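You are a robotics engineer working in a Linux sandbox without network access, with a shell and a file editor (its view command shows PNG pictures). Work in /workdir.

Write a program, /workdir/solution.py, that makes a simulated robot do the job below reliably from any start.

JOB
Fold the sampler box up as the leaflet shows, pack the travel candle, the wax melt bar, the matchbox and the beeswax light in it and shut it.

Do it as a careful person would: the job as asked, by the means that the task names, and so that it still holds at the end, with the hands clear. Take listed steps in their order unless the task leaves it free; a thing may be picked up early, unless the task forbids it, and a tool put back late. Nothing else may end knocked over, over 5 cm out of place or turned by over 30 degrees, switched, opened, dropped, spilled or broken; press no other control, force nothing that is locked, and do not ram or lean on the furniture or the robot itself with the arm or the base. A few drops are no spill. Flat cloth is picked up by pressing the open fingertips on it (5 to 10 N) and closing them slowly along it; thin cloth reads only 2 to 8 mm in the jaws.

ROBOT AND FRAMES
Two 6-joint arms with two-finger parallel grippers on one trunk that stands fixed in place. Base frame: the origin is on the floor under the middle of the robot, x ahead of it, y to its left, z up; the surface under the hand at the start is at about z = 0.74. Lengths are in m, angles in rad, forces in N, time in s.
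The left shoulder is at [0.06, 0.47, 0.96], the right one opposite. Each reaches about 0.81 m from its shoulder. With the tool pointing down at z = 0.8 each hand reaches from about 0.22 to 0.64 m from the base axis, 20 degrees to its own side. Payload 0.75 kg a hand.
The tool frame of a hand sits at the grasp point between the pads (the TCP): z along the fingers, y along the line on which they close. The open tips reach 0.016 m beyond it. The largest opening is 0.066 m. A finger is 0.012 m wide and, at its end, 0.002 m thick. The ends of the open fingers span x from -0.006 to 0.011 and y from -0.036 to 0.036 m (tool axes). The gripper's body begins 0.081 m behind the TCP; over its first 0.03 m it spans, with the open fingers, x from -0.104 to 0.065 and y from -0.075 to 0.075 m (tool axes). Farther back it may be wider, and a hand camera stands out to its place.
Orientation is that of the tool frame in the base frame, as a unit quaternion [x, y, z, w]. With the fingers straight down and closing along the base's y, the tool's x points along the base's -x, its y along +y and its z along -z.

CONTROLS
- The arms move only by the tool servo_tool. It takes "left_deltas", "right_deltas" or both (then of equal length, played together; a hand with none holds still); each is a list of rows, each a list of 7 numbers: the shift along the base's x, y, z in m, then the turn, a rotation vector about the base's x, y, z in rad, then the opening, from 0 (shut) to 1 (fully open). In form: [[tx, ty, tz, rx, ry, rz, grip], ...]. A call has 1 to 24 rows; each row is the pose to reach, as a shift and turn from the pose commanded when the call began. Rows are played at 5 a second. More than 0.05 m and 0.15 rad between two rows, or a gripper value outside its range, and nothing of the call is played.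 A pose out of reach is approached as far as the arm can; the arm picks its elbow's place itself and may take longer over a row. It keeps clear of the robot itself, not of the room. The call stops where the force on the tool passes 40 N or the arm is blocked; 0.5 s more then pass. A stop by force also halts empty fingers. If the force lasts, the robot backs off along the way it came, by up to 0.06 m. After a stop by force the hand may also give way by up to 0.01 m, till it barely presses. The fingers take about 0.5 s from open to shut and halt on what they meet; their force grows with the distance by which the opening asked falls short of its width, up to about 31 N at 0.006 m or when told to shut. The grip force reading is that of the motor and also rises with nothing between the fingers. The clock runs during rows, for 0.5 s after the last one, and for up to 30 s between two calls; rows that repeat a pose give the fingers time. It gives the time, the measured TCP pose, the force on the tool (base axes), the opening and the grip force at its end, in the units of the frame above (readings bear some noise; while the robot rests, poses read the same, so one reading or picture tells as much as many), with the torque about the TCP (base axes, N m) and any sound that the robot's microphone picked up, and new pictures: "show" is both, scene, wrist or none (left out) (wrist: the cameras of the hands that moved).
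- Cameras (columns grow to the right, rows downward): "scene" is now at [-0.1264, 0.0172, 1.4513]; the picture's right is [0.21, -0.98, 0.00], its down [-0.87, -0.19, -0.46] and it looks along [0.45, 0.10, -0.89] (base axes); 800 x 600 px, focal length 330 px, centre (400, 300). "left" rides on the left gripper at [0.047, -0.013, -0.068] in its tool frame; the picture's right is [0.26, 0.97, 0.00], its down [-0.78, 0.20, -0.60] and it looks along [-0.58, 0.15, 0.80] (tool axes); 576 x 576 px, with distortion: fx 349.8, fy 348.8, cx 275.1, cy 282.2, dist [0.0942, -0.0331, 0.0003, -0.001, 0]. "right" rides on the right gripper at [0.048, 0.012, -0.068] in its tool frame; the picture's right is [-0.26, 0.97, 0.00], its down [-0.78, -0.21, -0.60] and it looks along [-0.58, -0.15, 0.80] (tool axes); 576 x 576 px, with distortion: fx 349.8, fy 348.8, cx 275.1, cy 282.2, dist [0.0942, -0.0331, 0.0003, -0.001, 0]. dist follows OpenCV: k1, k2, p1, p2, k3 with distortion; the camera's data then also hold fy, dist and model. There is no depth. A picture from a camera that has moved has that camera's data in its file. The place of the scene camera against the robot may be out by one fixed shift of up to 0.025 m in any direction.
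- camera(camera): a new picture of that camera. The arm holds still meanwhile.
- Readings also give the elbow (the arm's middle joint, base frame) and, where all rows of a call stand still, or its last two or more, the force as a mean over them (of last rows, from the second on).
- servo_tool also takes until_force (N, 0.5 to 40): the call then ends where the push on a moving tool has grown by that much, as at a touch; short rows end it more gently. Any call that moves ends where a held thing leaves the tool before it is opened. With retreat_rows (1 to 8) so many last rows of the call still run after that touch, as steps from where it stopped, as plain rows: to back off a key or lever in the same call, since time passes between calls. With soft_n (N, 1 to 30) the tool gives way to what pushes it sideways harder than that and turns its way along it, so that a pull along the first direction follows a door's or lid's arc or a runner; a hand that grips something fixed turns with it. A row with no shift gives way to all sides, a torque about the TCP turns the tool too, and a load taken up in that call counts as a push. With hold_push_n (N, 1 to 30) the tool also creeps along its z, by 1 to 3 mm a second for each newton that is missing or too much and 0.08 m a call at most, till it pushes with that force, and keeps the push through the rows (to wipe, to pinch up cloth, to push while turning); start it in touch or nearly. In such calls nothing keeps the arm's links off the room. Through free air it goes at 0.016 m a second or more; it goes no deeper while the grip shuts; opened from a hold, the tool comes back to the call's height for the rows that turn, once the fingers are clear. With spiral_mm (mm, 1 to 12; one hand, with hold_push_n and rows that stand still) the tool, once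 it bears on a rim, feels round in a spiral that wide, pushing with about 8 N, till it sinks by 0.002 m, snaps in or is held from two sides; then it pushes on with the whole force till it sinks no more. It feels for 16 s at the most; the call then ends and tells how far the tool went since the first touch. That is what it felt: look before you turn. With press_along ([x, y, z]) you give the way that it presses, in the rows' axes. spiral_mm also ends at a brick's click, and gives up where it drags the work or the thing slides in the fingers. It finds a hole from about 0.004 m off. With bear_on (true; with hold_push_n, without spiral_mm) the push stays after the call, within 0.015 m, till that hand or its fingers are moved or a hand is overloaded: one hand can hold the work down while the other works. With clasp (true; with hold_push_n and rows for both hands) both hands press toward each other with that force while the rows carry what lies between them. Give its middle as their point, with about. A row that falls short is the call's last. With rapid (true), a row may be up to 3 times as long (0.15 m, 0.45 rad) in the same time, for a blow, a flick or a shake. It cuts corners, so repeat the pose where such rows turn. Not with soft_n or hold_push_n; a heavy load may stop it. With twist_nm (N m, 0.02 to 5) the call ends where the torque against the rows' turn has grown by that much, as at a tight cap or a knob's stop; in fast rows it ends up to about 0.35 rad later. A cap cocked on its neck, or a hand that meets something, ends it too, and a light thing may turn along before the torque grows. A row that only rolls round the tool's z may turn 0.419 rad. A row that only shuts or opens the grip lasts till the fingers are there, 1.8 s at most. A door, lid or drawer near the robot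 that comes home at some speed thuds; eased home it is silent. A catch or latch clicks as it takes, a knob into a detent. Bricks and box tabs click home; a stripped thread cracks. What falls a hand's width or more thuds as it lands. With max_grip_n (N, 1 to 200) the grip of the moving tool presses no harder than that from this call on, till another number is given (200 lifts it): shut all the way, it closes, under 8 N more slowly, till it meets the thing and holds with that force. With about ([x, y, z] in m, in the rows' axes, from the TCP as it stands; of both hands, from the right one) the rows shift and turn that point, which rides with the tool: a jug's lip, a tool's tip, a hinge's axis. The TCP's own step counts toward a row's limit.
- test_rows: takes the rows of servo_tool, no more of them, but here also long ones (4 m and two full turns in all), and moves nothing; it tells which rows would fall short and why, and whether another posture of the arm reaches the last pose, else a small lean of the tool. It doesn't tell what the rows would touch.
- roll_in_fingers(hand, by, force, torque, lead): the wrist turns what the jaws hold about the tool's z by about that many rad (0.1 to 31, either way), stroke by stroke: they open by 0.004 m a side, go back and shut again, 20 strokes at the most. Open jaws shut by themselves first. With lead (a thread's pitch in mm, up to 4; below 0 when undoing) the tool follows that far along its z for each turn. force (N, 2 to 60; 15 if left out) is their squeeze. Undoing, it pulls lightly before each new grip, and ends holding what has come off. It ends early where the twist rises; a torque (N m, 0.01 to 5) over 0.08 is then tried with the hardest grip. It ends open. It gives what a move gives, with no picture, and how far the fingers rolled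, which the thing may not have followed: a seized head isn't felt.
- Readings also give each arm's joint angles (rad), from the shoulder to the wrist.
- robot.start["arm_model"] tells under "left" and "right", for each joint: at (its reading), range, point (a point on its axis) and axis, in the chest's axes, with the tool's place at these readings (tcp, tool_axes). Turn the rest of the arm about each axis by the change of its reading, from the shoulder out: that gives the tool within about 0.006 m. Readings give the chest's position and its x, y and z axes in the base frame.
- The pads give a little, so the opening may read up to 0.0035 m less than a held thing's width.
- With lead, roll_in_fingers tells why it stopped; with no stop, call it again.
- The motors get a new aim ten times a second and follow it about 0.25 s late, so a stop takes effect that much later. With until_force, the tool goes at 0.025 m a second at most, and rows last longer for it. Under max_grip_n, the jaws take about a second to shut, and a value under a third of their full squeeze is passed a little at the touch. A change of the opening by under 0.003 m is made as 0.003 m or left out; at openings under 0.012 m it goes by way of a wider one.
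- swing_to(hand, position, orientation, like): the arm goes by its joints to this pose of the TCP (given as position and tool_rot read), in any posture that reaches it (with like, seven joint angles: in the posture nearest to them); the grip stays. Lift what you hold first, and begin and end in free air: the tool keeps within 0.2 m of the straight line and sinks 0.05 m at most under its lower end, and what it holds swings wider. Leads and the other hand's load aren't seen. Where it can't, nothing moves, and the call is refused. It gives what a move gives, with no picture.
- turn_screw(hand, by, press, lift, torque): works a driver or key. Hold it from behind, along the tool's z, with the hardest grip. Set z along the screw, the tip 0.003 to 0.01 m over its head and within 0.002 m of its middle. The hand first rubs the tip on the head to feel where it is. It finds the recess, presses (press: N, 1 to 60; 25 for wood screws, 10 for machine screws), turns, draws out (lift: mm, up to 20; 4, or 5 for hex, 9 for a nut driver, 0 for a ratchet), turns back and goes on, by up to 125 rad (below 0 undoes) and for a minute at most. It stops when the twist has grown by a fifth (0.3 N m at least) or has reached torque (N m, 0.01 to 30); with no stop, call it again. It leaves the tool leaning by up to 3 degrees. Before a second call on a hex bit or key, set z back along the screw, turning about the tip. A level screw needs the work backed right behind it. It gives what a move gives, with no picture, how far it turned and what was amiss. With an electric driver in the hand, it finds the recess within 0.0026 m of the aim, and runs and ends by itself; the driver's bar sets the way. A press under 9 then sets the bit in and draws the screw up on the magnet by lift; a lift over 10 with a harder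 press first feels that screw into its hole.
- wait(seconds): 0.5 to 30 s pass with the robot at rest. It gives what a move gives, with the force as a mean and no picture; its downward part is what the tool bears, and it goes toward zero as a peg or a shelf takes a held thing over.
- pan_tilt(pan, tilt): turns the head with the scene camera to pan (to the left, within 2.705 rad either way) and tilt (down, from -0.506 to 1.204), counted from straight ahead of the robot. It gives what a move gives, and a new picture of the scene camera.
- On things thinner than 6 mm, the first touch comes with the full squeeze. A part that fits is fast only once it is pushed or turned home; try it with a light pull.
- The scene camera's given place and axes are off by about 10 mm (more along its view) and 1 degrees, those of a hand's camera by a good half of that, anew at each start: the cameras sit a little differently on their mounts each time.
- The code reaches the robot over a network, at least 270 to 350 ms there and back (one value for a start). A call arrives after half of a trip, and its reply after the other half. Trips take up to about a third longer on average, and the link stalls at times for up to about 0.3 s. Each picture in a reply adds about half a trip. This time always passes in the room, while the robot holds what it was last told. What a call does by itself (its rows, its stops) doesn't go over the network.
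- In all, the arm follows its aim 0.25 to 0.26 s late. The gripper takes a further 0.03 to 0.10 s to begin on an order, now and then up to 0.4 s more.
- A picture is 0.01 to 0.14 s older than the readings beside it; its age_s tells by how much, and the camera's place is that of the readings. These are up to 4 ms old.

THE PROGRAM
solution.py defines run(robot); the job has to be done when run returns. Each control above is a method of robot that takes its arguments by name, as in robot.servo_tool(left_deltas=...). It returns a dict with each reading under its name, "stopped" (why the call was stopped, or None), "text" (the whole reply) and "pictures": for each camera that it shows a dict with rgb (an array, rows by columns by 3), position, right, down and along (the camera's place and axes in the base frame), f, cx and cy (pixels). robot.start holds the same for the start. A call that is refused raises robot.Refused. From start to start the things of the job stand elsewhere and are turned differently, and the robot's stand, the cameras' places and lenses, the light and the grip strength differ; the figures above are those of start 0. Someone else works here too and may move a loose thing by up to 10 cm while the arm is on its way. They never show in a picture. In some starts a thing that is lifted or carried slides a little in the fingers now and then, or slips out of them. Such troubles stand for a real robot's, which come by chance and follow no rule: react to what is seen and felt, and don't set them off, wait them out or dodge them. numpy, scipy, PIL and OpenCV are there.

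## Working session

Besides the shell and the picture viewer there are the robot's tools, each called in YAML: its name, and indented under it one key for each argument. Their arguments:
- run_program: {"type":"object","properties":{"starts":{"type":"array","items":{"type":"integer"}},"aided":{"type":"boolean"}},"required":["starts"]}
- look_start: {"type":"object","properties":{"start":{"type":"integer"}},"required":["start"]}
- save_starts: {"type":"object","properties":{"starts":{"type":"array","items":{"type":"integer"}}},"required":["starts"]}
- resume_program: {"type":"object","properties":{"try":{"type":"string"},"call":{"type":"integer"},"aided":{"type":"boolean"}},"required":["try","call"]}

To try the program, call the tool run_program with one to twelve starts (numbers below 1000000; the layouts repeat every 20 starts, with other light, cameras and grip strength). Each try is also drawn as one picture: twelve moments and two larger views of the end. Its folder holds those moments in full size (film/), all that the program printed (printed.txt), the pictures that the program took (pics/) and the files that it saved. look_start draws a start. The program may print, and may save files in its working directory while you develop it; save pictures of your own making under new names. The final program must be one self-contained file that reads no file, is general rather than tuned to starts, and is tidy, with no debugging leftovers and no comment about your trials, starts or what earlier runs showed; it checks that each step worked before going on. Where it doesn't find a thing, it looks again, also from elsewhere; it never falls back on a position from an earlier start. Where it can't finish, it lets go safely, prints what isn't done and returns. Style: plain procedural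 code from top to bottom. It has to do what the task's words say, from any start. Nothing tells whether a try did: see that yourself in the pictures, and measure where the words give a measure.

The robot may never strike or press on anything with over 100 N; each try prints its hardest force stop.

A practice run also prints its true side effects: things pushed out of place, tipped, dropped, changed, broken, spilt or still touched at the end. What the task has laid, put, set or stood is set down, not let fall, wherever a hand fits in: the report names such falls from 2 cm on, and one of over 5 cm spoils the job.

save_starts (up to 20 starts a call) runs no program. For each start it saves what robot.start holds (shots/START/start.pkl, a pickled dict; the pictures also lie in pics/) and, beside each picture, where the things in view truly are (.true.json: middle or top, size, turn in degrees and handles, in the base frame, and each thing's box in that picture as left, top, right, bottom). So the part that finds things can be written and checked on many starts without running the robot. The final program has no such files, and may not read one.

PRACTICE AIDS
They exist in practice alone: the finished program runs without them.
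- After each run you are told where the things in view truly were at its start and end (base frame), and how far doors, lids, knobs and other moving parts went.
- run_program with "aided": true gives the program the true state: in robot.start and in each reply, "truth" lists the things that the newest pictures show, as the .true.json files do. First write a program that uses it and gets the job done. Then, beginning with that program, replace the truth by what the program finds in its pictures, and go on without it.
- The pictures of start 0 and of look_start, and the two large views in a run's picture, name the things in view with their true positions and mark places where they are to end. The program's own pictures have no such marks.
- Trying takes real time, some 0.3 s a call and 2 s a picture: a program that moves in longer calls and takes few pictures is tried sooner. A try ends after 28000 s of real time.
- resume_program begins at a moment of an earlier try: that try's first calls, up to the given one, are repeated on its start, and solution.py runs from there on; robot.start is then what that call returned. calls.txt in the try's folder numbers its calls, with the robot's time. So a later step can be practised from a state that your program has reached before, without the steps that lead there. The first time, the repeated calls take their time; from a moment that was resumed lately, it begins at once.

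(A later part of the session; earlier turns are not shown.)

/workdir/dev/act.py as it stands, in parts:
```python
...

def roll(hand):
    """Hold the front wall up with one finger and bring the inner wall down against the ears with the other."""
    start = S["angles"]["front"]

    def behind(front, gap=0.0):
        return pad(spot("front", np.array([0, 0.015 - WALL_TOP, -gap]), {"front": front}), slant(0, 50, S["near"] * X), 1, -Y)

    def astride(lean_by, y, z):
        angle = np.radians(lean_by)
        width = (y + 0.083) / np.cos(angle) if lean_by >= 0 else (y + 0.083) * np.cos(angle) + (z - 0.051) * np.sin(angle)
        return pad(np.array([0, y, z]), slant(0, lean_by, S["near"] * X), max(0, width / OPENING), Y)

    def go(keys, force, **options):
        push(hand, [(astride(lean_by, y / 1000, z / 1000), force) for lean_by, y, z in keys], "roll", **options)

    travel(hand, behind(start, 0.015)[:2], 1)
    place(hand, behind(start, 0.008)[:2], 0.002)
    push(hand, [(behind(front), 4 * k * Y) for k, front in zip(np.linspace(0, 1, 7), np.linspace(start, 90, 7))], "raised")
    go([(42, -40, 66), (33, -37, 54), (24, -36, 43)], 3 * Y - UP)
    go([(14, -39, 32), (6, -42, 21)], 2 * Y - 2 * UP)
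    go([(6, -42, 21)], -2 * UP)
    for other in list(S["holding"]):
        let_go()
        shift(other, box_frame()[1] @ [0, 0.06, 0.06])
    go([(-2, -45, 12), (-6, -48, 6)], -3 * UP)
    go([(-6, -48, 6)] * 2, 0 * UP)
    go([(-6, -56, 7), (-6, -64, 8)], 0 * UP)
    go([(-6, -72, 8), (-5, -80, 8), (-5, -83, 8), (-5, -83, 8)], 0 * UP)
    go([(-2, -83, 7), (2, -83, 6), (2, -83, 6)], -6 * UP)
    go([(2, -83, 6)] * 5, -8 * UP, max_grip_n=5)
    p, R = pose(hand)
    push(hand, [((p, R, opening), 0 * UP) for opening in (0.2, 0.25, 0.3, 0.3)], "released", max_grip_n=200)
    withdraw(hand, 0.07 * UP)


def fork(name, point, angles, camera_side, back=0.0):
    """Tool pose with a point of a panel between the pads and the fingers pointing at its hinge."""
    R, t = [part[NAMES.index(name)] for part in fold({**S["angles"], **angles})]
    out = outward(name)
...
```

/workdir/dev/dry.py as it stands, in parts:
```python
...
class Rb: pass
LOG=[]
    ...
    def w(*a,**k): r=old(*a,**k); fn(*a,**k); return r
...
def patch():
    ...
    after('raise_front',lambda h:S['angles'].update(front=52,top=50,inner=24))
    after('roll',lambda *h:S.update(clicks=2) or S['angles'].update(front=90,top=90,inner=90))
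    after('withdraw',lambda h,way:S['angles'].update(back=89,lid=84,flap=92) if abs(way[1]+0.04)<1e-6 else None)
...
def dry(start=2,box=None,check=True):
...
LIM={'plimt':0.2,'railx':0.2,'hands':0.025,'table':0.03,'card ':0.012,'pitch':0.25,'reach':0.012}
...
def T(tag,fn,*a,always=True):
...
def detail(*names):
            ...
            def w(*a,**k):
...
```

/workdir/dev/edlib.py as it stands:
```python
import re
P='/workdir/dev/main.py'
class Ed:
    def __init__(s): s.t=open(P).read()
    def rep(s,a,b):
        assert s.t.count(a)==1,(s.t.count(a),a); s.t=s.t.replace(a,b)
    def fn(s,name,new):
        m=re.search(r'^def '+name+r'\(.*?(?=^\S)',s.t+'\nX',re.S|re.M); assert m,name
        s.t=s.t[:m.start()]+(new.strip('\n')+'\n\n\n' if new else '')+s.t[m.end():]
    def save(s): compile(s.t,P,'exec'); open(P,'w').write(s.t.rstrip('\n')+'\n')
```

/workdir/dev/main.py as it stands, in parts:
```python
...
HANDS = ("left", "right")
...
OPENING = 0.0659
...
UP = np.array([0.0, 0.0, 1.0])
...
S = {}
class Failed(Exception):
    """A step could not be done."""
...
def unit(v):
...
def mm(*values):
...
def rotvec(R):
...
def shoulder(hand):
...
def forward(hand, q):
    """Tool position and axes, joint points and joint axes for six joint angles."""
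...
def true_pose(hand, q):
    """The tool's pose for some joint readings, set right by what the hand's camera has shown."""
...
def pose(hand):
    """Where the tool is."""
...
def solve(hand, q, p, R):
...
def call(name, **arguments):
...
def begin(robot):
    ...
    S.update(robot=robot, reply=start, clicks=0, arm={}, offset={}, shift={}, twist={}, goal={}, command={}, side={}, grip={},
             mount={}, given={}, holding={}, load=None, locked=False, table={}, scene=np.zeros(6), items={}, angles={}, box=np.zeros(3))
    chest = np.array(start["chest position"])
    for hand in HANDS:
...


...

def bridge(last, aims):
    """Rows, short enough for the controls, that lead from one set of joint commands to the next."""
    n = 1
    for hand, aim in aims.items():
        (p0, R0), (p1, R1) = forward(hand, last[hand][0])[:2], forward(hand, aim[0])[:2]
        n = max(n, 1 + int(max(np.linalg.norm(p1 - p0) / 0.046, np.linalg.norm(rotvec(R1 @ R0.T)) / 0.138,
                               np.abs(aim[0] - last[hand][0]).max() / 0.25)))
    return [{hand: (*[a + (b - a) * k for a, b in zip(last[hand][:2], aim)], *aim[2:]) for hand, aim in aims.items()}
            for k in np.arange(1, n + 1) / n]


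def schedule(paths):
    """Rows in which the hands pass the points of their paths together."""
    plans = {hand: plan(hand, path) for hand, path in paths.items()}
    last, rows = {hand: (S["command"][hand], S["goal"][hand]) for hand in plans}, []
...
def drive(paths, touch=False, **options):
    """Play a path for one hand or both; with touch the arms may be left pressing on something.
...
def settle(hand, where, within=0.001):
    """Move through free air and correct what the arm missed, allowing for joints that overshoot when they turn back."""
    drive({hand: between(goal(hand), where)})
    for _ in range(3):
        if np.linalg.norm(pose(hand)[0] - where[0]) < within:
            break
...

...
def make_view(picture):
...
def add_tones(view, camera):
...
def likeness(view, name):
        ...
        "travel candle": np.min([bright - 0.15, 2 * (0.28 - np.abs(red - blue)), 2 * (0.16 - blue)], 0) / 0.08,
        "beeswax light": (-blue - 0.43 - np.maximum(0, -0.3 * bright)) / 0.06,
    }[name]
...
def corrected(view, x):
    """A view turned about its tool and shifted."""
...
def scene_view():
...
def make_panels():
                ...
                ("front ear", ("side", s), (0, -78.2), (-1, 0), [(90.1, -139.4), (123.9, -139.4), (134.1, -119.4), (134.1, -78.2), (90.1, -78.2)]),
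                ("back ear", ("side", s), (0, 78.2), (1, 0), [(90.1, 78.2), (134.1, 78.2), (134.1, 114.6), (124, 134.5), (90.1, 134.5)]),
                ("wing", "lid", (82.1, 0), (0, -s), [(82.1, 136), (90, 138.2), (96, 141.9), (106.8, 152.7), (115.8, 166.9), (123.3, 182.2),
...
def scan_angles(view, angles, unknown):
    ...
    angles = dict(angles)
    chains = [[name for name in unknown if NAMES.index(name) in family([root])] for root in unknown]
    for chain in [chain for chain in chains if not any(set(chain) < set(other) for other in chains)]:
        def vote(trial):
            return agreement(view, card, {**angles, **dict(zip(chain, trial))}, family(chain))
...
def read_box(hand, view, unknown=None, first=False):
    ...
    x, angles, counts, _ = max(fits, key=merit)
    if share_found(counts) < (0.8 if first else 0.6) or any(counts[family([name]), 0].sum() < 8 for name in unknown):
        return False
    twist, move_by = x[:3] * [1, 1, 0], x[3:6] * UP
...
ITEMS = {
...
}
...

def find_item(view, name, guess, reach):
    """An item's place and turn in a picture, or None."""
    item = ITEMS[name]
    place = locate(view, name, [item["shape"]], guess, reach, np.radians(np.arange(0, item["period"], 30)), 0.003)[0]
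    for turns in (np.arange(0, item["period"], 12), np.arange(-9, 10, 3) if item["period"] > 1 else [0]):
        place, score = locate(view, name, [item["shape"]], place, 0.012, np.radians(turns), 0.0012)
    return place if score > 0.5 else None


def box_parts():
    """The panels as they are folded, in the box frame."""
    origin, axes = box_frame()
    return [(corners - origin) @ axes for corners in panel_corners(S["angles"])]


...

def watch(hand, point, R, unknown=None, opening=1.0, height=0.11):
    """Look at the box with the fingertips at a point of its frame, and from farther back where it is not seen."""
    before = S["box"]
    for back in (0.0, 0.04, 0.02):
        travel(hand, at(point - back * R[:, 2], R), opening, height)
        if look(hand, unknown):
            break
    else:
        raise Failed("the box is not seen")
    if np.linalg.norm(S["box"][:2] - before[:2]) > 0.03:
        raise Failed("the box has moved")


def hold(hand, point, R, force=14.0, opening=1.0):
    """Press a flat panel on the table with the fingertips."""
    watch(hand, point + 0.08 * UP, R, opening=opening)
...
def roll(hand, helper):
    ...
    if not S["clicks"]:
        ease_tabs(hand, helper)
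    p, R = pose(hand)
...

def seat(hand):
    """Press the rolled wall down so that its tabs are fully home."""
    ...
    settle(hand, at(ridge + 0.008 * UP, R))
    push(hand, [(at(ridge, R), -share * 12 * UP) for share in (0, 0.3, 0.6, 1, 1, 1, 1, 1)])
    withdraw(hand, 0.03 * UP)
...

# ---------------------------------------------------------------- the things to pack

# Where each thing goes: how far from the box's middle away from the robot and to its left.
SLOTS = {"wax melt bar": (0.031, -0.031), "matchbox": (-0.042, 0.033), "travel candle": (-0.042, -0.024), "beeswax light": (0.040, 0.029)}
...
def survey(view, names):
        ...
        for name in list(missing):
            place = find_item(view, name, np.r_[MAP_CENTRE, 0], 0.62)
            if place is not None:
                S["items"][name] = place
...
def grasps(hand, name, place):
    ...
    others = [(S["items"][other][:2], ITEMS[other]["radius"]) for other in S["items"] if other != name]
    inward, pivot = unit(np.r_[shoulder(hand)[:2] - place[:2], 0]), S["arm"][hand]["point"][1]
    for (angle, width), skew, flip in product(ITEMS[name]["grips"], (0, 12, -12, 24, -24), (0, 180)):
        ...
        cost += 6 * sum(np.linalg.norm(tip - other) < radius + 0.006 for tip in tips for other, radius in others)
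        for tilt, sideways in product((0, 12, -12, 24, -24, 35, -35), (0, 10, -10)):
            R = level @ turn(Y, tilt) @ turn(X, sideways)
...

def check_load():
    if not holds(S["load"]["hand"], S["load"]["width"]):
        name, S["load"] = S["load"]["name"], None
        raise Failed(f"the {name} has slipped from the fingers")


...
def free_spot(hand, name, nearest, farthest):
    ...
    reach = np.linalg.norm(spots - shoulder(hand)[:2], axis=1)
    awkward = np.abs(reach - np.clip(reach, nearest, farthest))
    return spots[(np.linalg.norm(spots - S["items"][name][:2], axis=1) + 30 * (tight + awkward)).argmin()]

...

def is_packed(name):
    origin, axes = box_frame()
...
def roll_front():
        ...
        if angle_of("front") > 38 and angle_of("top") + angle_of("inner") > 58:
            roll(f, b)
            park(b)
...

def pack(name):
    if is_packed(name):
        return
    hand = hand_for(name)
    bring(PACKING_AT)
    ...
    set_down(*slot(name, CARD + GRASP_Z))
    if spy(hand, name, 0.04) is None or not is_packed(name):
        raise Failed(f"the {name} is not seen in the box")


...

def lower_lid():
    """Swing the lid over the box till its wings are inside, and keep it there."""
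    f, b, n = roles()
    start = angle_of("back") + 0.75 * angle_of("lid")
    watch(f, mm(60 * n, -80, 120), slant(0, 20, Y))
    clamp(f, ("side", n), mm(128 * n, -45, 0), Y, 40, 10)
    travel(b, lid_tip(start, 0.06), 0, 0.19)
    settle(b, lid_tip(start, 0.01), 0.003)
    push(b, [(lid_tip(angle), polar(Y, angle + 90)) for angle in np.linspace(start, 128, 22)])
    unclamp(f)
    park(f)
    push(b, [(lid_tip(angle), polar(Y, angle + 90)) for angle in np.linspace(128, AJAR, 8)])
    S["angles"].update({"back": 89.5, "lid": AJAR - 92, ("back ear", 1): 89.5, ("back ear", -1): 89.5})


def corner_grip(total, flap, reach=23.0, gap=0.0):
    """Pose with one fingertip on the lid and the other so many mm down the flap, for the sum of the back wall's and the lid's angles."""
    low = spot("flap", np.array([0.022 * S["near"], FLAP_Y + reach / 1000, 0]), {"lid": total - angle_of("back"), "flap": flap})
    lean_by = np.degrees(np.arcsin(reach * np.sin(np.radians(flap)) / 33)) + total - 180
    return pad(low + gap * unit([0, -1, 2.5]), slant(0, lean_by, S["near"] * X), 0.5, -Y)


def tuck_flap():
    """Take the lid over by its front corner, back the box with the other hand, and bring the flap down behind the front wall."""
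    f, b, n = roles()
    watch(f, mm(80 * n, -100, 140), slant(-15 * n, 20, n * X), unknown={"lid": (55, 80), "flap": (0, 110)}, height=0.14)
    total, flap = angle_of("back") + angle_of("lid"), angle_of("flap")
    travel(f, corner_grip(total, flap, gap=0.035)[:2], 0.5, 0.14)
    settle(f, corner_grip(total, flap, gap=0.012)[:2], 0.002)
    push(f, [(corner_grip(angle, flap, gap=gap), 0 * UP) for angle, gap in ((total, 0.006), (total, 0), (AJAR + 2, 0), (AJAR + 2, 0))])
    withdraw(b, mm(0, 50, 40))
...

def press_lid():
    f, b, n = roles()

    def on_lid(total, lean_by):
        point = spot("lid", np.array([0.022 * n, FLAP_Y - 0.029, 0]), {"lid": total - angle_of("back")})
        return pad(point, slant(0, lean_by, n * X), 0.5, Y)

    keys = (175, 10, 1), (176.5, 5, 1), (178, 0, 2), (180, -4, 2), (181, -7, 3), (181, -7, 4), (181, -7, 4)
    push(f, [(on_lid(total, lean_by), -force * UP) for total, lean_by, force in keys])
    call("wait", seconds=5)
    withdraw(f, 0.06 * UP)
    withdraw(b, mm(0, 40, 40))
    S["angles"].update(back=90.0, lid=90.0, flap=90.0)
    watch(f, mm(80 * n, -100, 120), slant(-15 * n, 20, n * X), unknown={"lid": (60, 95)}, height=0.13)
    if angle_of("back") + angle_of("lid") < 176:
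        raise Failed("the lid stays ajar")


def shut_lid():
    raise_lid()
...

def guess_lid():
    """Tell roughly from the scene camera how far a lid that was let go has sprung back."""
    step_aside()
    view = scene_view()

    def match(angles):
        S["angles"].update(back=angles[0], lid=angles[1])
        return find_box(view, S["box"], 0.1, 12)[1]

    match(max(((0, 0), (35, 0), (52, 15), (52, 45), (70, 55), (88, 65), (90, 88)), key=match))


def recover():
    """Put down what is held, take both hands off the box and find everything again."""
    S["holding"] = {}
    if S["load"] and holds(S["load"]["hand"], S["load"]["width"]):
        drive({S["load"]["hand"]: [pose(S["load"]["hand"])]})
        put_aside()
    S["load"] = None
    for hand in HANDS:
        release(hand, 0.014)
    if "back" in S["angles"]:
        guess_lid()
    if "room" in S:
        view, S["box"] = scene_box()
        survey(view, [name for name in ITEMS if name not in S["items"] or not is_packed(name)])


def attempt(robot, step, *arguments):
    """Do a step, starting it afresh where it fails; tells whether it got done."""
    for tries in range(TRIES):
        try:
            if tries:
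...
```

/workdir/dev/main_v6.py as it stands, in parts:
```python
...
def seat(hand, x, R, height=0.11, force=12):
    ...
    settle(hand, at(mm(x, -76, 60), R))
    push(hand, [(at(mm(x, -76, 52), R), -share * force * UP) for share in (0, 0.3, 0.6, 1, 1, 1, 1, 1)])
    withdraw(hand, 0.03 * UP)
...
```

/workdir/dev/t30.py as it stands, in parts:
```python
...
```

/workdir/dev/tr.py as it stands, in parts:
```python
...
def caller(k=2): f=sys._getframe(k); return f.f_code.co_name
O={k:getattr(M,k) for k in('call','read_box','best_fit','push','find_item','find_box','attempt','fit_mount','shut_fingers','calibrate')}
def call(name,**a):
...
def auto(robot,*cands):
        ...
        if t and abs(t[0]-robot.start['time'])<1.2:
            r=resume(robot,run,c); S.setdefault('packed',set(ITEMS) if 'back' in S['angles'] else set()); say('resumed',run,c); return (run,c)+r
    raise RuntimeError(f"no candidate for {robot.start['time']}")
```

View /workdir/pics/m.png

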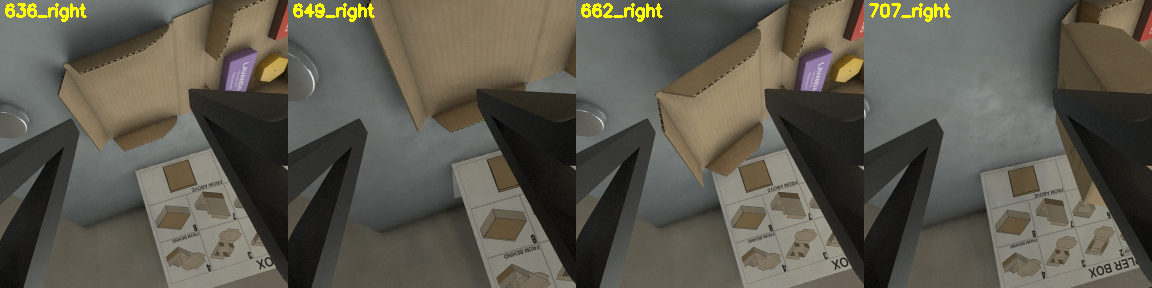

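```bash
cd /workdir/dev; python - <<'EOF'
from edlib import *
e=Ed()
# --- upturned candle
e.rep('''        "beeswax light": (-blue''','''        "bare tin": np.minimum(red - blue - 0.045, 0.24 - np.abs(red) - np.abs(blue)) / 0.025,
        "beeswax light": (-blue''')
e.fn('find_item','''
def find_item(view, name, guess, reach):
    """An item's place and turn in a picture, or None. A candle that has fallen may show its bare tin."""
    period, looks = ITEMS[name]["period"], {name: ITEMS[name]["shape"]}
    if name == "travel candle" and name in S["fallen"]:
        looks["bare tin"] = prism(ring(16, 0.026), 0.021, 0.021)
    for colour, shape in looks.items():
        place = locate(view, colour, [shape], guess, reach, np.radians(np.arange(0, period, 30)), 0.003)[0]
        for turns in (np.arange(0, period, 12), np.arange(-9, 10, 3) if period > 1 else [0]):
            place, score = locate(view, colour, [shape], place, 0.012, np.radians(turns), 0.0012)
        if score > 0.5:
            return place
    return None
''')
e.rep("load=None, locked=False, table={}, scene=np.zeros(6), items={}, angles={}, box=np.zeros(3))",
      "load=None, locked=False, table={}, scene=np.zeros(6), items={},\n             packed=set(), fallen=set(), angles={}, box=np.zeros(3))")
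e.save()
EOF
sed -i "s/S.setdefault('packed',set(ITEMS) if 'back' in S\['angles'\] else set());/S.setdefault('packed',set(ITEMS) if 'back' in S['angles'] else set()); S.setdefault('fallen',set());/" tr.py
cat > t58.py <<'EOF'
import sys,glob,json; sys.path.insert(0,'/workdir/dev')
from dry import *
S.update(pickle.load(open('/workdir/runs/112_start15/state_556.pkl','rb'))[1]); S['fallen']={'travel candle'}
d='/workdir/runs/112_start15/pics/'
old=M.locate
def loc(*a):
    r=old(*a); print('   ',a[1],r[0].round(3),round(float(r[1]),2)); return r
M.locate=loc
ims=[]
for n in('614_scene','702_scene'):
    j=json.load(open(d+n+'.json')); j['rgb']=cv2.imread(d+n+'.png')[:,:,::-1]
    v=corrected(make_view(j),S['scene']); v['arm']=np.zeros(v['grey'].shape,np.float32); add_tones(v,'scene')
    print(n,find_item(v,'travel candle',np.array([0.37,-0.3,0]),0.15))
    print(n,find_item(v,'travel candle',np.array([0.5,0,0]),0.62))
ims.append(likeness(v,'bare tin')[:576,200:776])
for n in('636_right','662_right','649_right'):
    j=json.load(open(d+n+'.json')); j['rgb']=cv2.imread(d+n+'.png')[:,:,::-1]
    v=make_view(j); v['arm']=np.zeros(v['grey'].shape,np.float32); add_tones(v,'right'); ims.append(likeness(v,'bare tin'))
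cv2.imwrite('/workdir/pics/m.png',cv2.resize(np.hstack(ims)*127+128,None,fx=.5,fy=.5))
EOF
python t58.py
```

```text
    travel candle [ 0.226 -0.204  0.   ] 0.58
    travel candle [ 0.231 -0.216  0.   ] 0.48
    travel candle [ 0.23  -0.216  0.   ] 0.48
    bare tin [ 0.355 -0.402  0.   ] 0.86
    bare tin [ 0.354 -0.398  0.   ] 0.86
    bare tin [ 0.354 -0.398  0.   ] 0.86
614_scene [ 0.3538 -0.3984  0.    ]
    travel candle [0.905 0.156 0.   ] 0.61
    travel candle [0.893 0.151 0.   ] 0.44
    travel candle [0.889 0.152 0.   ] 0.46
    bare tin [ 0.35  -0.411  0.   ] 0.88
    bare tin [ 0.355 -0.399  0.   ] 0.84
    bare tin [ 0.354 -0.398  0.   ] 0.85
614_scene [ 0.3536 -0.3978  0.    ]
    travel candle [ 0.397 -0.174  0.   ] 0.31
    travel candle [ 0.402 -0.178  0.   ] 0.29
    travel candle [ 0.402 -0.178  0.   ] 0.29
    bare tin [ 0.355 -0.402  0.   ] 0.88
    bare tin [ 0.354 -0.398  0.   ] 0.85
    bare tin [ 0.354 -0.398  0.   ] 0.85
702_scene [ 0.3538 -0.3984  0.    ]
    travel candle [0.905 0.156 0.   ] 0.62
    travel candle [0.893 0.151 0.   ] 0.44
    travel candle [0.889 0.152 0.   ] 0.45
    bare tin [ 0.35  -0.411  0.   ] 0.89
    bare tin [ 0.355 -0.399  0.   ] 0.84
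    bare tin [ 0.354 -0.399  0.   ] 0.85
702_scene [ 0.3536 -0.399   0.    ][ WARN:0@1.097] global loadsave.cpp:1063 imwrite_ Unsupported depth image for selected encoder is fallbacked to CV_8U.
```

View /workdir/pics/m.png

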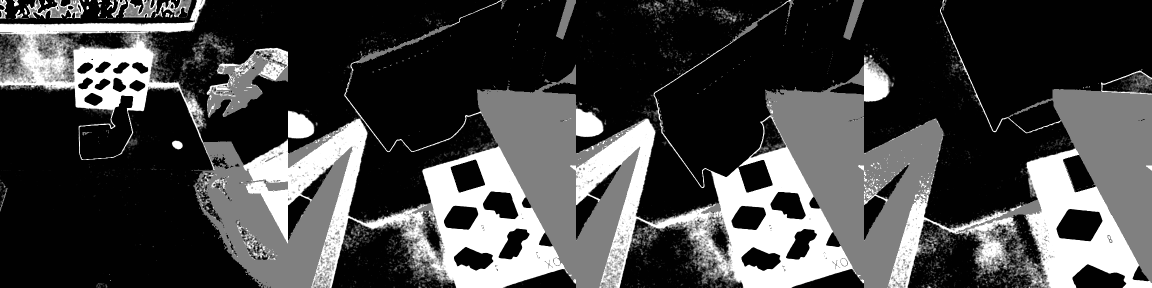

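```bash
cd /workdir/dev; cat > e8.py <<'EOF'
from edlib import *
e=Ed()
e.fn('find_item','''
def find_item(view, name, guess, reach):
    """An item's place and turn in a picture, or None. A candle that has fallen may show its bare tin."""
    period, looks, found = ITEMS[name]["period"], {name: ITEMS[name]["shape"]}, []
    if name == "travel candle" and name in S["fallen"]:
        looks["bare tin"] = prism(ring(16, 0.026), 0.021, 0.021)
    for colour, shape in looks.items():
        place = locate(view, colour, [shape], guess, reach, np.radians(np.arange(0, period, 30)), 0.003)[0]
        for turns in (np.arange(0, period, 12), np.arange(-9, 10, 3) if period > 1 else [0]):
            place, score = locate(view, colour, [shape], place, 0.012, np.radians(turns), 0.0012)
        found.append((score, place))
    score, place = max(found, key=lambda entry: entry[0])
    return place if score > 0.5 else None
''')
e.rep('''    if share_found(counts) < (0.8 if first else 0.6) or any(counts[family([name]), 0].sum() < 8 for name in unknown):
''','''    roots = [name for name in unknown if PANELS[name]["parent"] not in unknown]
    if share_found(counts) < (0.8 if first else 0.6) or any(counts[family([name]), 0].sum() < 8 for name in roots):
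''')
e.rep('''    chains = [[name for name in unknown if NAMES.index(name) in family([root])] for root in unknown]
    for chain in [chain for chain in chains if not any(set(chain) < set(other) for other in chains)]:
        def vote(trial):''','''    for root in [name for name in unknown if PANELS[name]["parent"] not in unknown]:
        chain = [name for name in unknown if NAMES.index(name) in family([root])]

        def vote(trial):''')
# --- items
e.rep('''    inward, pivot = unit(''','''    walls = clearance(footprint([part for part in box_parts() if part[:, 2].max() > 0.02], [S["box"]]))
    inward, pivot = unit(''')
e.rep('''        for tilt, sideways in product(''','''        cost += 400 * np.maximum(0.02 - on_map(walls, tips), 0).sum()
        for tilt, sideways in product(''')
e.fn('check_load','''
def check_load():
    if not holds(S["load"]["hand"], S["load"]["width"]):
        raise Failed(f"the {S['load']['name']} has slipped from the fingers")
''')
e.rep('''    awkward = np.abs(reach - np.clip(reach, nearest, farthest))
''','''    beyond = spots + 0.14 * unit(spots - shoulder(hand)[:2])
    awkward = np.abs(reach - np.clip(reach, nearest, farthest)) + 0.3 * (beyond[:, 0] > 0.56) * np.maximum(0.04 - on_map(S["room"], beyond), 0)
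''')
e.rep('''def is_packed(name):''','''def is_in_box(name):''')
e.rep('''def pack(name):
    if is_packed(name):
        return
''','''def pack(name):
''')
e.rep('''    if spy(hand, name, 0.04) is None or not is_packed(name):
        raise Failed(f"the {name} is not seen in the box")
''','''    if spy(hand, name, 0.04) is None or not is_in_box(name):
        raise Failed(f"the {name} is not seen in the box")
    S["packed"].add(name)
''')
e.fn('recover','''
def recover():
    """Put down what is held, take both hands off the box and find everything again."""
    S["holding"] = {}
    if S["load"]:
        hand, name = S["load"]["hand"], S["load"]["name"]
        drive({hand: [pose(hand)]})
        if holds(hand, S["load"]["width"]):
            put_aside()
        else:
            S["fallen"].add(name)
            S["load"], S["items"][name] = None, np.r_[pose(hand)[0][:2], 0]
    for hand in HANDS:
        release(hand, 0.014)
    if "back" in S["angles"]:
        guess_lid()
    if "room" in S:
        view, S["box"] = scene_box()
        survey(view, [name for name in ITEMS if name not in S["packed"]])
''')
e.rep('''            place = find_item(view, name, np.r_[MAP_CENTRE, 0], 0.62)
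            if place is not None:''','''            place = find_item(view, name, S["items"][name] * [1, 1, 0], 0.2) if name in S["items"] else None
            if place is None:
                place = find_item(view, name, np.r_[MAP_CENTRE, 0], 0.62)
            if place is not None:''')
# --- roll
e.fn('roll','''
def roll(hand):
    """Hold the front wall up with one finger and bring the inner wall down against the ears with the other, till its tabs click."""
    start, n = S["angles"]["front"], S["near"]

    def behind(front, gap=0.0):
        return pad(spot("front", np.array([0, 0.012 - WALL_TOP, -gap]), {"front": front}), slant(0, 50, n * X), 1, -Y)

    def astride(lean_by, y, z):
        angle = np.radians(lean_by)
        width = (y + 0.083) / np.cos(angle) if lean_by >= 0 else (y + 0.083) * np.cos(angle) + (z - 0.051) * np.sin(angle)
        return pad(np.array([0, y, z]), slant(0, lean_by, n * X), max(0, width / OPENING), Y)

    def go(keys, force, **options):
        push(hand, [(astride(lean_by, y / 1000, z / 1000), force) for lean_by, y, z in keys], **options)

    travel(hand, behind(start, 0.015)[:2], 1)
    settle(hand, behind(start, 0.008)[:2], 0.002)
    push(hand, [(behind(front), 3 * k * Y) for k, front in zip(np.linspace(0, 1, 7), np.linspace(start, 88, 7))])
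    go([(43, -46, 74), (36, -45, 65), (28, -44, 59), (20, -43, 53)], 2.5 * Y - UP)
    go([(12, -43, 47), (5, -44, 41)], 1.5 * Y - 2 * UP)
    go([(0, -46, 36), (-3, -49, 31)], 0.5 * Y - 3 * UP)
    let_go(mm(0, 60, 90))
    for tries in range(3):
        if tries:
            go([(0, -72, 9), (-3, -66, 13), (-4, -58, 19), (-4, -51, 26), (-4, -51, 28)], 0 * UP, max_grip_n=200)
        go([(-4, -51, 26), (-5, -54, 21), (-6, -57, 17), (-6, -60, 13)], -3 * UP)
        go([(-6, -64, 11), (-6, -68, 9)], -1.5 * UP)
        go([(-6, -72, 8), (-5, -80, 8)] + [(-5, -83, 8)] * 6, -tries * UP)
        go([(-2, -83, 7), (2, -83, 6), (2, -83, 6)], -6 * UP)
        go([(2, -83, 6)] * 5, -8 * UP, max_grip_n=5)
        if S["clicks"]:
            break
    p, R = pose(hand)
    push(hand, [((p, R, opening), 0 * UP) for opening in (0.2, 0.3, 0.5, 0.75, 1, 1)], max_grip_n=200)
    withdraw(hand, 0.08 * UP)
    S["angles"].update(LOCKED)
''')
e.fn('ease_tabs','')
e.rep("roll(f, b)","roll(f)")
e.rep('def seat(hand):','def seat(hand, force):')
e.rep("-share * 12 * UP) for share in (0, 0.3, 0.6, 1, 1, 1, 1, 1)])","-share * force * UP) for share in (0, 0.3, 0.6, 1, 1, 1, 1, 1)])")
e.rep('''    for _ in range(3):
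        S["locked"] = S["clicks"] > 0''','''    for force in (13, 16, 17):
        S["locked"] = S["clicks"] > 0''')
e.rep("seat(f)","seat(f, force)")
# --- lid
e.rep('''

# ---------------------------------------------------------------- the things to pack''','''

def hinge_tip(back, lid, reach, gap=0.0):
    """Pose of the shut fingers on the lid's outside, so many mm from its hinge."""
    point = spot("lid", np.array([0, LID_Y + reach / 1000, 0]), {"back": back, "lid": lid})
    return at(point + gap * Y, slant(0, -55, Y), 0, -Y)


# ---------------------------------------------------------------- the things to pack''')
e.fn('lower_lid','''
def lower_lid():
    """Swing the lid over the box till its wings are inside, and keep it there.

    A lid that has been creased is pushed next to its hinge, so that the back wall stands before the wings come down."""
    f, b, n = roles()
    back, lid = angle_of("back"), angle_of("lid")
    if lid < 30:
        start = back + 0.75 * lid
        near = [lid_tip(start, gap) for gap in (0.06, 0.01)]
        first, second = [[(lid_tip(angle), polar(Y, angle + 90)) for angle in np.linspace(*span)] for span in ((start, 128, 22), (128, AJAR, 8))]
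    else:
        near = [hinge_tip(back, lid, 9, gap) for gap in (0.04, 0.012)]
        first = [(hinge_tip(angle, lid + 2, 9), -2 * Y) for angle in np.linspace(back, 90, 14)]
        second = [(hinge_tip(89, *step), -Y - UP) for step in np.linspace((lid + 2, 9), (AJAR - 89, 35), 10)]
    watch(f, mm(60 * n, -80, 120), slant(0, 20, Y))
    clamp(f, ("side", n), mm(128 * n, -45, 0), Y, 40, 10)
    travel(b, near[0], 0, 0.19)
    settle(b, near[1], 0.003)
    push(b, first)
    unclamp(f)
    park(f)
    push(b, second)
    S["angles"].update({"back": 89.5, "lid": AJAR - 92, ("back ear", 1): 89.5, ("back ear", -1): 89.5})
''')
e.fn('press_lid','''
def on_lid(total, lean_by):
    """Pose with the fingertip that is nearer to the hinge on the lid, for the sum of the back wall's and the lid's angles."""
    point = spot("lid", np.array([0.022 * S["near"], FLAP_Y - 0.029, 0]), {"lid": total - angle_of("back")})
    return pad(point, slant(0, lean_by, S["near"] * X), 0.5, Y)


def press_lid():
    """Press a lid home whose flap is behind the front wall."""
    f = roles()[0]
    keys = (175, 10, 1), (176.5, 5, 1), (178, 0, 2), (180, -4, 2), (181, -7, 3), (181, -7, 4), (181, -7, 4)
    push(f, [(on_lid(total, lean_by), -force * UP) for total, lean_by, force in keys])
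    call("wait", seconds=5)
    withdraw(f, 0.06 * UP)
''')
e.fn('shut_lid','''
def lid_is_down():
    """Look closely at a lid that the scene camera shows over the box."""
    f, b, n = roles()
    watch(f, mm(80 * n, -100, 120), slant(-15 * n, 20, n * X), unknown={"lid": (60, 95)}, height=0.13)
    return angle_of("back") + angle_of("lid") > 177


def shut_lid():
    f, b, n = roles()
    if angle_of("lid") < 80:
        raise_lid()
        lower_lid()
        tuck_flap()
        press_lid()
        withdraw(b, mm(0, 40, 40))
        guess_lid()
    for _ in range(3):
        if angle_of("lid") < 70:
            raise Failed("the lid has sprung open")
        if lid_is_down():
            return
        travel(f, on_lid(162, 0)[:2], 0.5, 0.12)
        press_lid()
    raise Failed("the lid stays ajar")
''')
e.fn('guess_lid','''
def guess_lid():
    """Tell roughly from the scene camera how a lid stands that has been let go."""
    step_aside()
    view = scene_view()

    def match(angles):
        S["angles"].update(zip(("back", "lid", "flap"), angles))
        return find_box(view, S["box"], 0.1, 12)[1]

    match(max(((0, 0, 60), (20, 14, 60), (50, 20, 60), (52, 48, 58), (70, 55, 58), (90, 90, 88)), key=match))
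''')
e.save()
EOF
python e8.py; sed -i "s/after('roll',lambda \*h/after('roll',lambda *h/" dry.py; cat >> dry.py <<'EOF'
_patch=patch
def patch():
    _patch(); M.guess_lid=lambda:S['angles'].update(back=90,lid=92,flap=88)
EOF
cat > t55.py <<'EOF'
import sys; sys.path.insert(0,'/workdir/dev')
from dry import *
patch(); detail('travel','push','settle','clamp','unclamp'); LIM.update(railx=0.17,table=0.03,hands=0.05); LIM['card ']=0.004; LIM['pitch']=0.3
M.pushing=lambda h,w,*a:true_pose(h,solve(h,S['goal'][h],*w[:2])[0])+w[2:]
for st in (2,):
    print('start',st)
    f,b,n=dry(st); S["box"]=station(PACKING_AT); S['locked']=True
    S['angles'].update(LOCKED); S['angles'].update({('back ear',1):88,('back ear',-1):88,('wing',1):90,('wing',-1):90,'flap':58,'back':50,'lid':50})
    park(f,b); LOG.clear()
    T('raise',M.raise_lid);T('lower',M.lower_lid); S['angles']['lid']=66; T('tuck',M.tuck_flap); S['angles'].update(lid=90,flap=90); T('press',M.press_lid)
EOF
python t55.py; python t30.py 5 12
```

```text
start 2
raise | 
lower | 
tuck | 
   push l  | hands=45(rail/d405 4/5 push:989)
press | 
start 5 [0.45 0.03 2.95]
raising the sides | plimt l=7(j1 push:1022)
folding in the front ears | plimt l=0(j5 push:1064)
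folding in the back ears | plimt r=0(j5 push:1064)
rolling the front wall | plimt l=10(j1 push:1142)
folding the lid's wings and flap | plimt l=10(j1 push:1029) plimt r=10(j1 push:1022)
packing the wax melt bar | plimt r=9(j1 set_down:1397)
packing the matchbox | plimt r=5(j1 set_down:1397)
packing the travel candle | plimt r=6(j1 pick:1375)
packing the beeswax light | plimt l=6(j1 set_down:1397)
shutting the lid | plimt r=4(j4 push:1224)
397 3110
start 12 [ 0.41  0.04 -0.07]
raising the sides | plimt r=8(j1 push:1022)
folding in the front ears | plimt r=0(j5 push:1064)
folding in the back ears | plimt l=0(j5 push:1064)
rolling the front wall | plimt r=10(j1 push:1142)
folding the lid's wings and flap | plimt l=10(j1 push:1022) plimt r=10(j1 push:1029)
packing the wax melt bar | plimt r=8(j1 set_down:1397)
packing the matchbox | plimt r=5(j1 set_down:1397)
packing the travel candle | plimt r=10(j1 travel:961)
packing the beeswax light | plimt l=7(j1 set_down:1397)
shutting the lid | plimt l=4(j4 push:1224)
377 2964
```

```bash
cd /workdir/dev; sed -i 's/return angle_of("back") + angle_of("lid") > 177/return angle_of("back") + angle_of("lid") > 175/' main.py; cat > ../solution.py <<'EOF'
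import sys; sys.path.insert(0,'/workdir/dev')
from tr import *
@guarded
def run(robot):
    run,c,f,b,n=auto(robot,('112_start13',551))
    lower_lid(); push(b,[(lid_tip(a),-1.5*UP) for a in np.linspace(AJAR,174,8)]); call('wait',seconds=5); peek(); withdraw(b,mm(0,30,70)); peek()
    M.recover(); mark(D['calls'])
    D.update(loud={'tuck_flap','lower_lid'},chunk=5,camera='scene'); M.TRIES=1
    print(attempt(robot,M.shut_lid)); step_aside(); peek()
EOF
```

```text
(no output)
```

resume_program:
  try: "112_start13"
  call: 551
  aided: true

```text
start 13: the program ran to its end; ended at 1411 s after 66 calls; force stops 0; side effects: none; picture: runs/115_start13/film.png
truly, at the start (base frame, m): sampler box middle [0.41, 0.082, 0.741], turned -174.0 degrees; travel candle middle [0.6, -0.377, 0.75], turned 5.0 degrees; sampler box inside top [0.411, 0.08, 0.743], turned -174.0 degrees; wax melt bar middle [0.374, -0.331, 0.749], turned 126.0 degrees; matchbox middle [0.548, -0.293, 0.748], turned -149.0 degrees; beeswax light middle [0.403, 0.361, 0.749], turned -131.0 degrees; sampler box right side middle [0.3, 0.071, 0.741], turned to -0.0 degrees (shut 90.0, open 0.0); sampler box right front ear middle [0.289, 0.178, 0.741], turned to -0.0 degrees (shut 90.0, open 0.0); sampler box right back ear middle [0.31, -0.034, 0.741], turned to 0.0 degrees (shut 90.0, open 0.0); sampler box front wall middle [0.4, 0.188, 0.741], turned to -0.0 degrees (shut 90.0, open 0.0); sampler box back wall middle [0.421, -0.024, 0.741], turned to -0.0 degrees (shut 90.0, open 0.0); sampler box wall top middle [0.397, 0.216, 0.741], turned to -0.0 degrees (shut 90.0, open 0.0); sampler box inner wall middle [0.395, 0.243, 0.741], turned to 0.0 degrees (shut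 90.0, open 0.0); sampler box left side middle [0.521, 0.093, 0.741], turned to 0.0 degrees (shut 90.0, open 0.0); sampler box lid flap middle [0.44, -0.22, 0.741], turned to 0.0 degrees (shut 90.0, open 0.0); sampler box left front ear middle [0.51, 0.2, 0.741], turned to -0.0 degrees (shut 90.0, open 0.0)
truly, at the end (base frame, m): sampler box middle [0.406, 0.018, 0.741], turned -179.0 degrees; travel candle middle [0.357, -0.01, 0.753], turned -8.0 degrees; sampler box inside top [0.406, 0.016, 0.743], turned -179.0 degrees; wax melt bar middle [0.438, -0.019, 0.752], turned -179.0 degrees; matchbox middle [0.361, 0.051, 0.751], turned 180.0 degrees; beeswax light middle [0.438, 0.046, 0.752], turned -88.0 degrees; fan vane middle [0.462, 0.655, 0.764], turned 0.0 degrees; fan vane middle [0.462, 0.71, 0.764], turned 0.0 degrees; sampler box lid middle [0.407, -0.079, 0.855], turned to 50.1 degrees (shut 90.0, open 0.0); fan vane middle [0.462, 0.765, 0.764], turned 0.0 degrees; sampler box lid flap middle [0.406, -0.045, 0.936], turned to 59.4 degrees (shut 90.0, open 0.0); sampler box right lid wing middle [0.326, -0.061, 0.854], turned to 93.2 degrees (shut 90.0, open 0.0); sampler box wall top middle [0.405, 0.096, 0.791], turned to 83.0 degrees (shut 90.0, open 0.0); fan vane middle [0.627, 0.655, 0.764], turned 0.0 degrees; sampler box right front ear middle [0.347, 0.096, 0.767], turned to 89.6 degrees (shut 90.0, open 0.0); sampler box front wall middle [0.405, 0.1, 0.766], turned to 89.4 degrees (shut 90.0, open 0.0)
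truly, parts that move: sampler box right side turns from 90 (shut) to 0 (open) degrees: -0 at the start, -0 to 89.3 on the way, 88.8 at the end; sampler box right front ear turns from 90 (shut) to 0 (open) degrees: -0 at the start, -0 to 89.9 on the way, 89.6 at the end; sampler box right back ear turns from 90 (shut) to 0 (open) degrees: 0 at the start, 0 to 90 on the way, 88.4 at the end; sampler box front wall turns from 90 (shut) to 0 (open) degrees: -0 at the start, -0 to 89.5 on the way, 89.4 at the end; sampler box back wall turns from 90 (shut) to 0 (open) degrees: -0 at the start, -0 to 90.5 on the way, 75.3 at the end; sampler box wall top turns from 90 (shut) to 0 (open) degrees: -0 at the start, -0 to 83 on the way, 83 at the end; sampler box inner wall turns from 90 (shut) to 0 (open) degrees: 0 at the start, 0 to 96.1 on the way, 96.1 at the end; sampler box left side turns from 90 (shut) to 0 (open) degrees: 0 at the start, 0 to 89 on the way, 88.9 at the end
shut lid: row 5 steps farther than a row can; nothing moved
False
```

```bash
cd /workdir/runs; d=$(ls -d 115*); cat $d/trace.txt | cut -c1-170
```

```text
#551 resumed 112_start13 551
#554 look l 0.94 r=(0 0 0) d=(-12 -2 -3)  T:front=90 top=83 inner=96 lid=14 flap=61 side+=89 fear+=90 bear+=80 wing+=93 side-=89 box=(386 -2 0 179) 
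#573  T:back=90 lid=84 flap=49 wing-=91 box=(404 0 0 180)
#575  T:back=78 lid=58 flap=50 bear+=89
#579 find_box 0.28 (406 2 -180) T:back=43 lid=49 flap=63
#579 find_box 0.26 (406 3 -180) 
#579 find_box 0.43 (401 14 -170) 
#579 find_box 0.53 (404 -15 -190) 
#579 find_box 0.29 (393 9 -172) 
#579 find_box 0.48 (406 1 -180) 
#579 find_box 0.53 (404 -15 -190) 
#581 find_box 0.53 (404 -15 -190) T:bear+=85
#581 saved 581
#581 == shut_lid t=1321 real=99
#584 look r 0.79 r=(-0 0 -3) d=(-18 5 -3) back=47/43 lid=46/49  
#587 look l 0.90 r=(-0 -0 -7) d=(16 -11 4)   
#598 lower_lid r tip=(6 112 59) miss=(-1 -0 1) F=(1 2 -3) w=0 T:back=50 bear-=88 box=(404 4 1 -180)
#600 lower_lid r tip=(5 97 65) miss=(-0 0 2) F=(4 4 4) w=0 T:back=62 bear+=87
#602 lower_lid r tip=(4 84 65) miss=(-0 1 2) F=(5 6 3) w=0 T:back=71 lid=54
#607 lower_lid r tip=(2 78 67) miss=(-1 1 2) F=(1 2 -4) w=0 T:back=69 lid=57 box=(405 10 0 -179)
#609 lower_lid r tip=(1 63 71) miss=(-0 1 2) F=(6 5 3) w=0 T:back=75 box=(406 14 0 -179)
#611 look l 0.80 r=(-0 -0 -1) d=(0 4 4) lid=83/57 flap=44/63   !back=90/75
#614 shut lid: row 5 steps farther than a row can; nothing moved
#616  T:lid=50 flap=59 box=(406 18 0 -179)
#616 saved z
```

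```bash
cd /workdir/dev; cat > e9.py <<'EOF'
from edlib import *
e=Ed()
e.fn('bridge','''
def bridge(last, aims):
    """Rows, short enough for the controls, that lead from one set of joint commands to the next."""
    def short_enough(hand, commands):
        poses = [forward(hand, q)[:2] for q in commands]
        return np.abs(commands[1] - commands[0]).max() < 0.25 and all(
            np.linalg.norm(p1 - p0) < 0.048 and np.linalg.norm(rotvec(R1 @ R0.T)) < 0.144 for (p0, R0), (p1, R1) in zip(poses, poses[1:]))

    n = 1
    while not all(short_enough(hand, np.linspace(last[hand][0], aim[0], n + 1)) for hand, aim in aims.items()):
        n += 1
    return [{hand: (*[a + (b - a) * k for a, b in zip(last[hand][:2], aim)], *aim[2:]) for hand, aim in aims.items()}
            for k in np.arange(1, n + 1) / n]
''')
e.t=e.t.replace("< 0.048 and","< 0.046 and").replace("< 0.144 for","< 0.138 for")
e.fn('watch','''
def watch(hand, point, R, unknown=None, opening=1.0, height=0.11):
    """Look at the box with the fingertips at a point of its frame; again where it stands elsewhere, and from farther back where it is not seen."""
    before = S["box"]
    for back in (0.0, 0.04, 0.02):
        travel(hand, at(point - back * R[:, 2], R), opening, height)
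        if look(hand, unknown):
            break
    else:
        raise Failed("the box is not seen")
    if np.linalg.norm(S["box"][:2] - before[:2]) > 0.03:
        raise Failed("the box has moved")
    if np.abs(way_to(before) * [1, 1, 0.35]).max() > 0.014:
        look(hand, unknown)
''')
e.rep("((0, 0, 60), (20, 14, 60), (50, 20, 60), (52, 48, 58), (70, 55, 58), (90, 90, 88))","((0, 0, 60), (20, 14, 60), (45, 18, 60), (42, 44, 60), (47, 48, 60), (53, 50, 60), (70, 55, 60), (90, 90, 88))")
e.rep('''    total, flap = angle_of("back") + angle_of("lid"), angle_of("flap")
''','''    total, flap = angle_of("back") + angle_of("lid"), angle_of("flap")
    if abs(total - AJAR) > 10:
        raise Failed("the lid has not come over the box")
''')
e.save()
EOF
python e9.py; python t30.py 5 | tail -2
```

```text
shutting the lid | plimt r=4(j4 push:1229)
397 3111
```

resume_program:
  try: "112_start13"
  call: 551
  aided: true

```text
start 13: the program ran to its end; ended at 1400 s after 61 calls; force stops 0; side effects: none; picture: runs/116_start13/film.png
truly, at the start (base frame, m): sampler box middle [0.41, 0.082, 0.741], turned -174.0 degrees; travel candle middle [0.6, -0.377, 0.75], turned 5.0 degrees; sampler box inside top [0.411, 0.08, 0.743], turned -174.0 degrees; wax melt bar middle [0.374, -0.331, 0.749], turned 126.0 degrees; matchbox middle [0.548, -0.293, 0.748], turned -149.0 degrees; beeswax light middle [0.403, 0.361, 0.749], turned -131.0 degrees; sampler box right side middle [0.3, 0.071, 0.741], turned to -0.0 degrees (shut 90.0, open 0.0); sampler box right front ear middle [0.289, 0.178, 0.741], turned to -0.0 degrees (shut 90.0, open 0.0); sampler box right back ear middle [0.31, -0.034, 0.741], turned to 0.0 degrees (shut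 90.0, open 0.0); sampler box front wall middle [0.4, 0.188, 0.741], turned to -0.0 degrees (shut 90.0, open 0.0); sampler box back wall middle [0.421, -0.024, 0.741], turned to -0.0 degrees (shut 90.0, open 0.0); sampler box wall top middle [0.397, 0.216, 0.741], turned to -0.0 degrees (shut 90.0, open 0.0); sampler box inner wall middle [0.395, 0.243, 0.741], turned to 0.0 degrees (shut 90.0, open 0.0); sampler box left side middle [0.521, 0.093, 0.741], turned to 0.0 degrees (shut 90.0, open 0.0); sampler box lid flap middle [0.44, -0.22, 0.741], turned to 0.0 degrees (shut 90.0, open 0.0); sampler box left front ear middle [0.51, 0.2, 0.741], turned to -0.0 degrees (shut 90.0, open 0.0)
truly, at the end (base frame, m): sampler box middle [0.403, 0.036, 0.741], turned 180.0 degrees; travel candle middle [0.355, 0.008, 0.753], turned -10.0 degrees; sampler box inside top [0.403, 0.034, 0.743], turned 180.0 degrees; wax melt bar middle [0.433, -0.001, 0.752], turned 178.0 degrees; matchbox middle [0.359, 0.069, 0.751], turned 179.0 degrees; beeswax light middle [0.437, 0.062, 0.752], turned -90.0 degrees; fan vane middle [0.462, 0.655, 0.764], turned 0.0 degrees; fan vane middle [0.462, 0.71, 0.764], turned 0.0 degrees; sampler box wall top middle [0.404, 0.114, 0.791], turned to 83.1 degrees (shut 90.0, open 0.0); sampler box right front ear middle [0.346, 0.114, 0.766], turned to 89.6 degrees (shut 90.0, open 0.0); sampler box front wall middle [0.404, 0.118, 0.766], turned to 89.5 degrees (shut 90.0, open 0.0); sampler box inner wall middle [0.404, 0.11, 0.767], turned to 96.0 degrees (shut 90.0, open 0.0); sampler box lid middle [0.403, -0.061, 0.855], turned to 50.4 degrees (shut 90.0, open 0.0); fan vane middle [0.462, 0.765, 0.764], turned 0.0 degrees; sampler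 box right lid wing middle [0.322, -0.042, 0.854], turned to 93.2 degrees (shut 90.0, open 0.0); sampler box lid flap middle [0.403, -0.026, 0.935], turned to 62.4 degrees (shut 90.0, open 0.0)
truly, parts that move: sampler box right side turns from 90 (shut) to 0 (open) degrees: -0 at the start, -0 to 90.7 on the way, 89.3 at the end; sampler box right front ear turns from 90 (shut) to 0 (open) degrees: -0 at the start, -0 to 89.9 on the way, 89.6 at the end; sampler box right back ear turns from 90 (shut) to 0 (open) degrees: 0 at the start, 0 to 90 on the way, 88.6 at the end; sampler box front wall turns from 90 (shut) to 0 (open) degrees: -0 at the start, -0 to 89.5 on the way, 89.5 at the end; sampler box back wall turns from 90 (shut) to 0 (open) degrees: -0 at the start, -0 to 90.5 on the way, 76.9 at the end; sampler box wall top turns from 90 (shut) to 0 (open) degrees: -0 at the start, -0 to 83.1 on the way, 83.1 at the end; sampler box inner wall turns from 90 (shut) to 0 (open) degrees: 0 at the start, 0 to 96.1 on the way, 96 at the end; sampler box left side turns from 90 (shut) to 0 (open) degrees: 0 at the start, 0 to 89 on the way, 88.9 at the end
shut lid: the lid has not come over the box
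False
```

```bash
cd /workdir/runs; d=$(ls -d 116*); cat $d/trace.txt | cut -c1-170
```

```text
#551 resumed 112_start13 551
#554 look l 0.94 r=(0 0 0) d=(-12 -2 -3)  T:front=90 top=83 inner=96 lid=14 flap=61 side+=89 fear+=90 bear+=80 wing+=93 side-=89 box=(386 -2 0 179) 
#571  T:back=90 lid=85 flap=46 wing-=92 box=(399 3 0 179)
#573  T:back=77 lid=58 flap=50 bear+=89
#577 find_box 0.26 (400 7 -180) T:back=46 lid=50 flap=60
#577 find_box 0.23 (400 9 -181) 
#577 find_box 0.34 (399 28 -166) 
#577 find_box 0.56 (400 16 -180) 
#577 find_box 0.73 (400 2 -182) 
#577 find_box 0.53 (398 -8 -188) 
#577 find_box 0.28 (398 5 -182) 
#577 find_box 0.45 (400 3 -180) 
#577 find_box 0.73 (400 2 -182) 
#579 find_box 0.73 (400 2 -182) 
#579 saved 579
#579 == shut_lid t=1319 real=102
#582 look r 0.93 r=(-0 0 -2) d=(-4 1 1) back=47/46 lid=48/50 T:bear+=86 
#585 look l 0.84 r=(-0 -0 0) d=(-2 -7 2)   
#597 lower_lid r tip=(1 105 58) miss=(-2 1 -0) F=(2 2 -4) w=0 T:back=60 lid=48 bear+=88 box=(401 10 1 -178)
#599 lower_lid r tip=(2 90 63) miss=(-1 1 0) F=(4 4 2) w=0 T:back=71 lid=53 box=(401 10 1 -178) tilt=1
#601 lower_lid r tip=(2 76 64) miss=(-1 0 1) F=(7 7 5) w=0 T:back=85 lid=49 flap=63
#606 lower_lid r tip=(3 71 65) miss=(0 2 -1) F=(1 2 -4) w=0 T:back=67 lid=55 box=(403 30 0 -180)
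#608 lower_lid r tip=(3 55 69) miss=(-1 1 0) F=(5 6 4) w=0 T:back=76 lid=57 box=(404 33 0 -180)
#610 look l 0.66 r=(0 -0 -0) d=(-3 4 5) lid=52/57 flap=21/62 T:bear-=88  !back=91/77
#610 shut lid: the lid has not come over the box
#612  T:lid=50 box=(403 36 0 180)
#612 saved z
```

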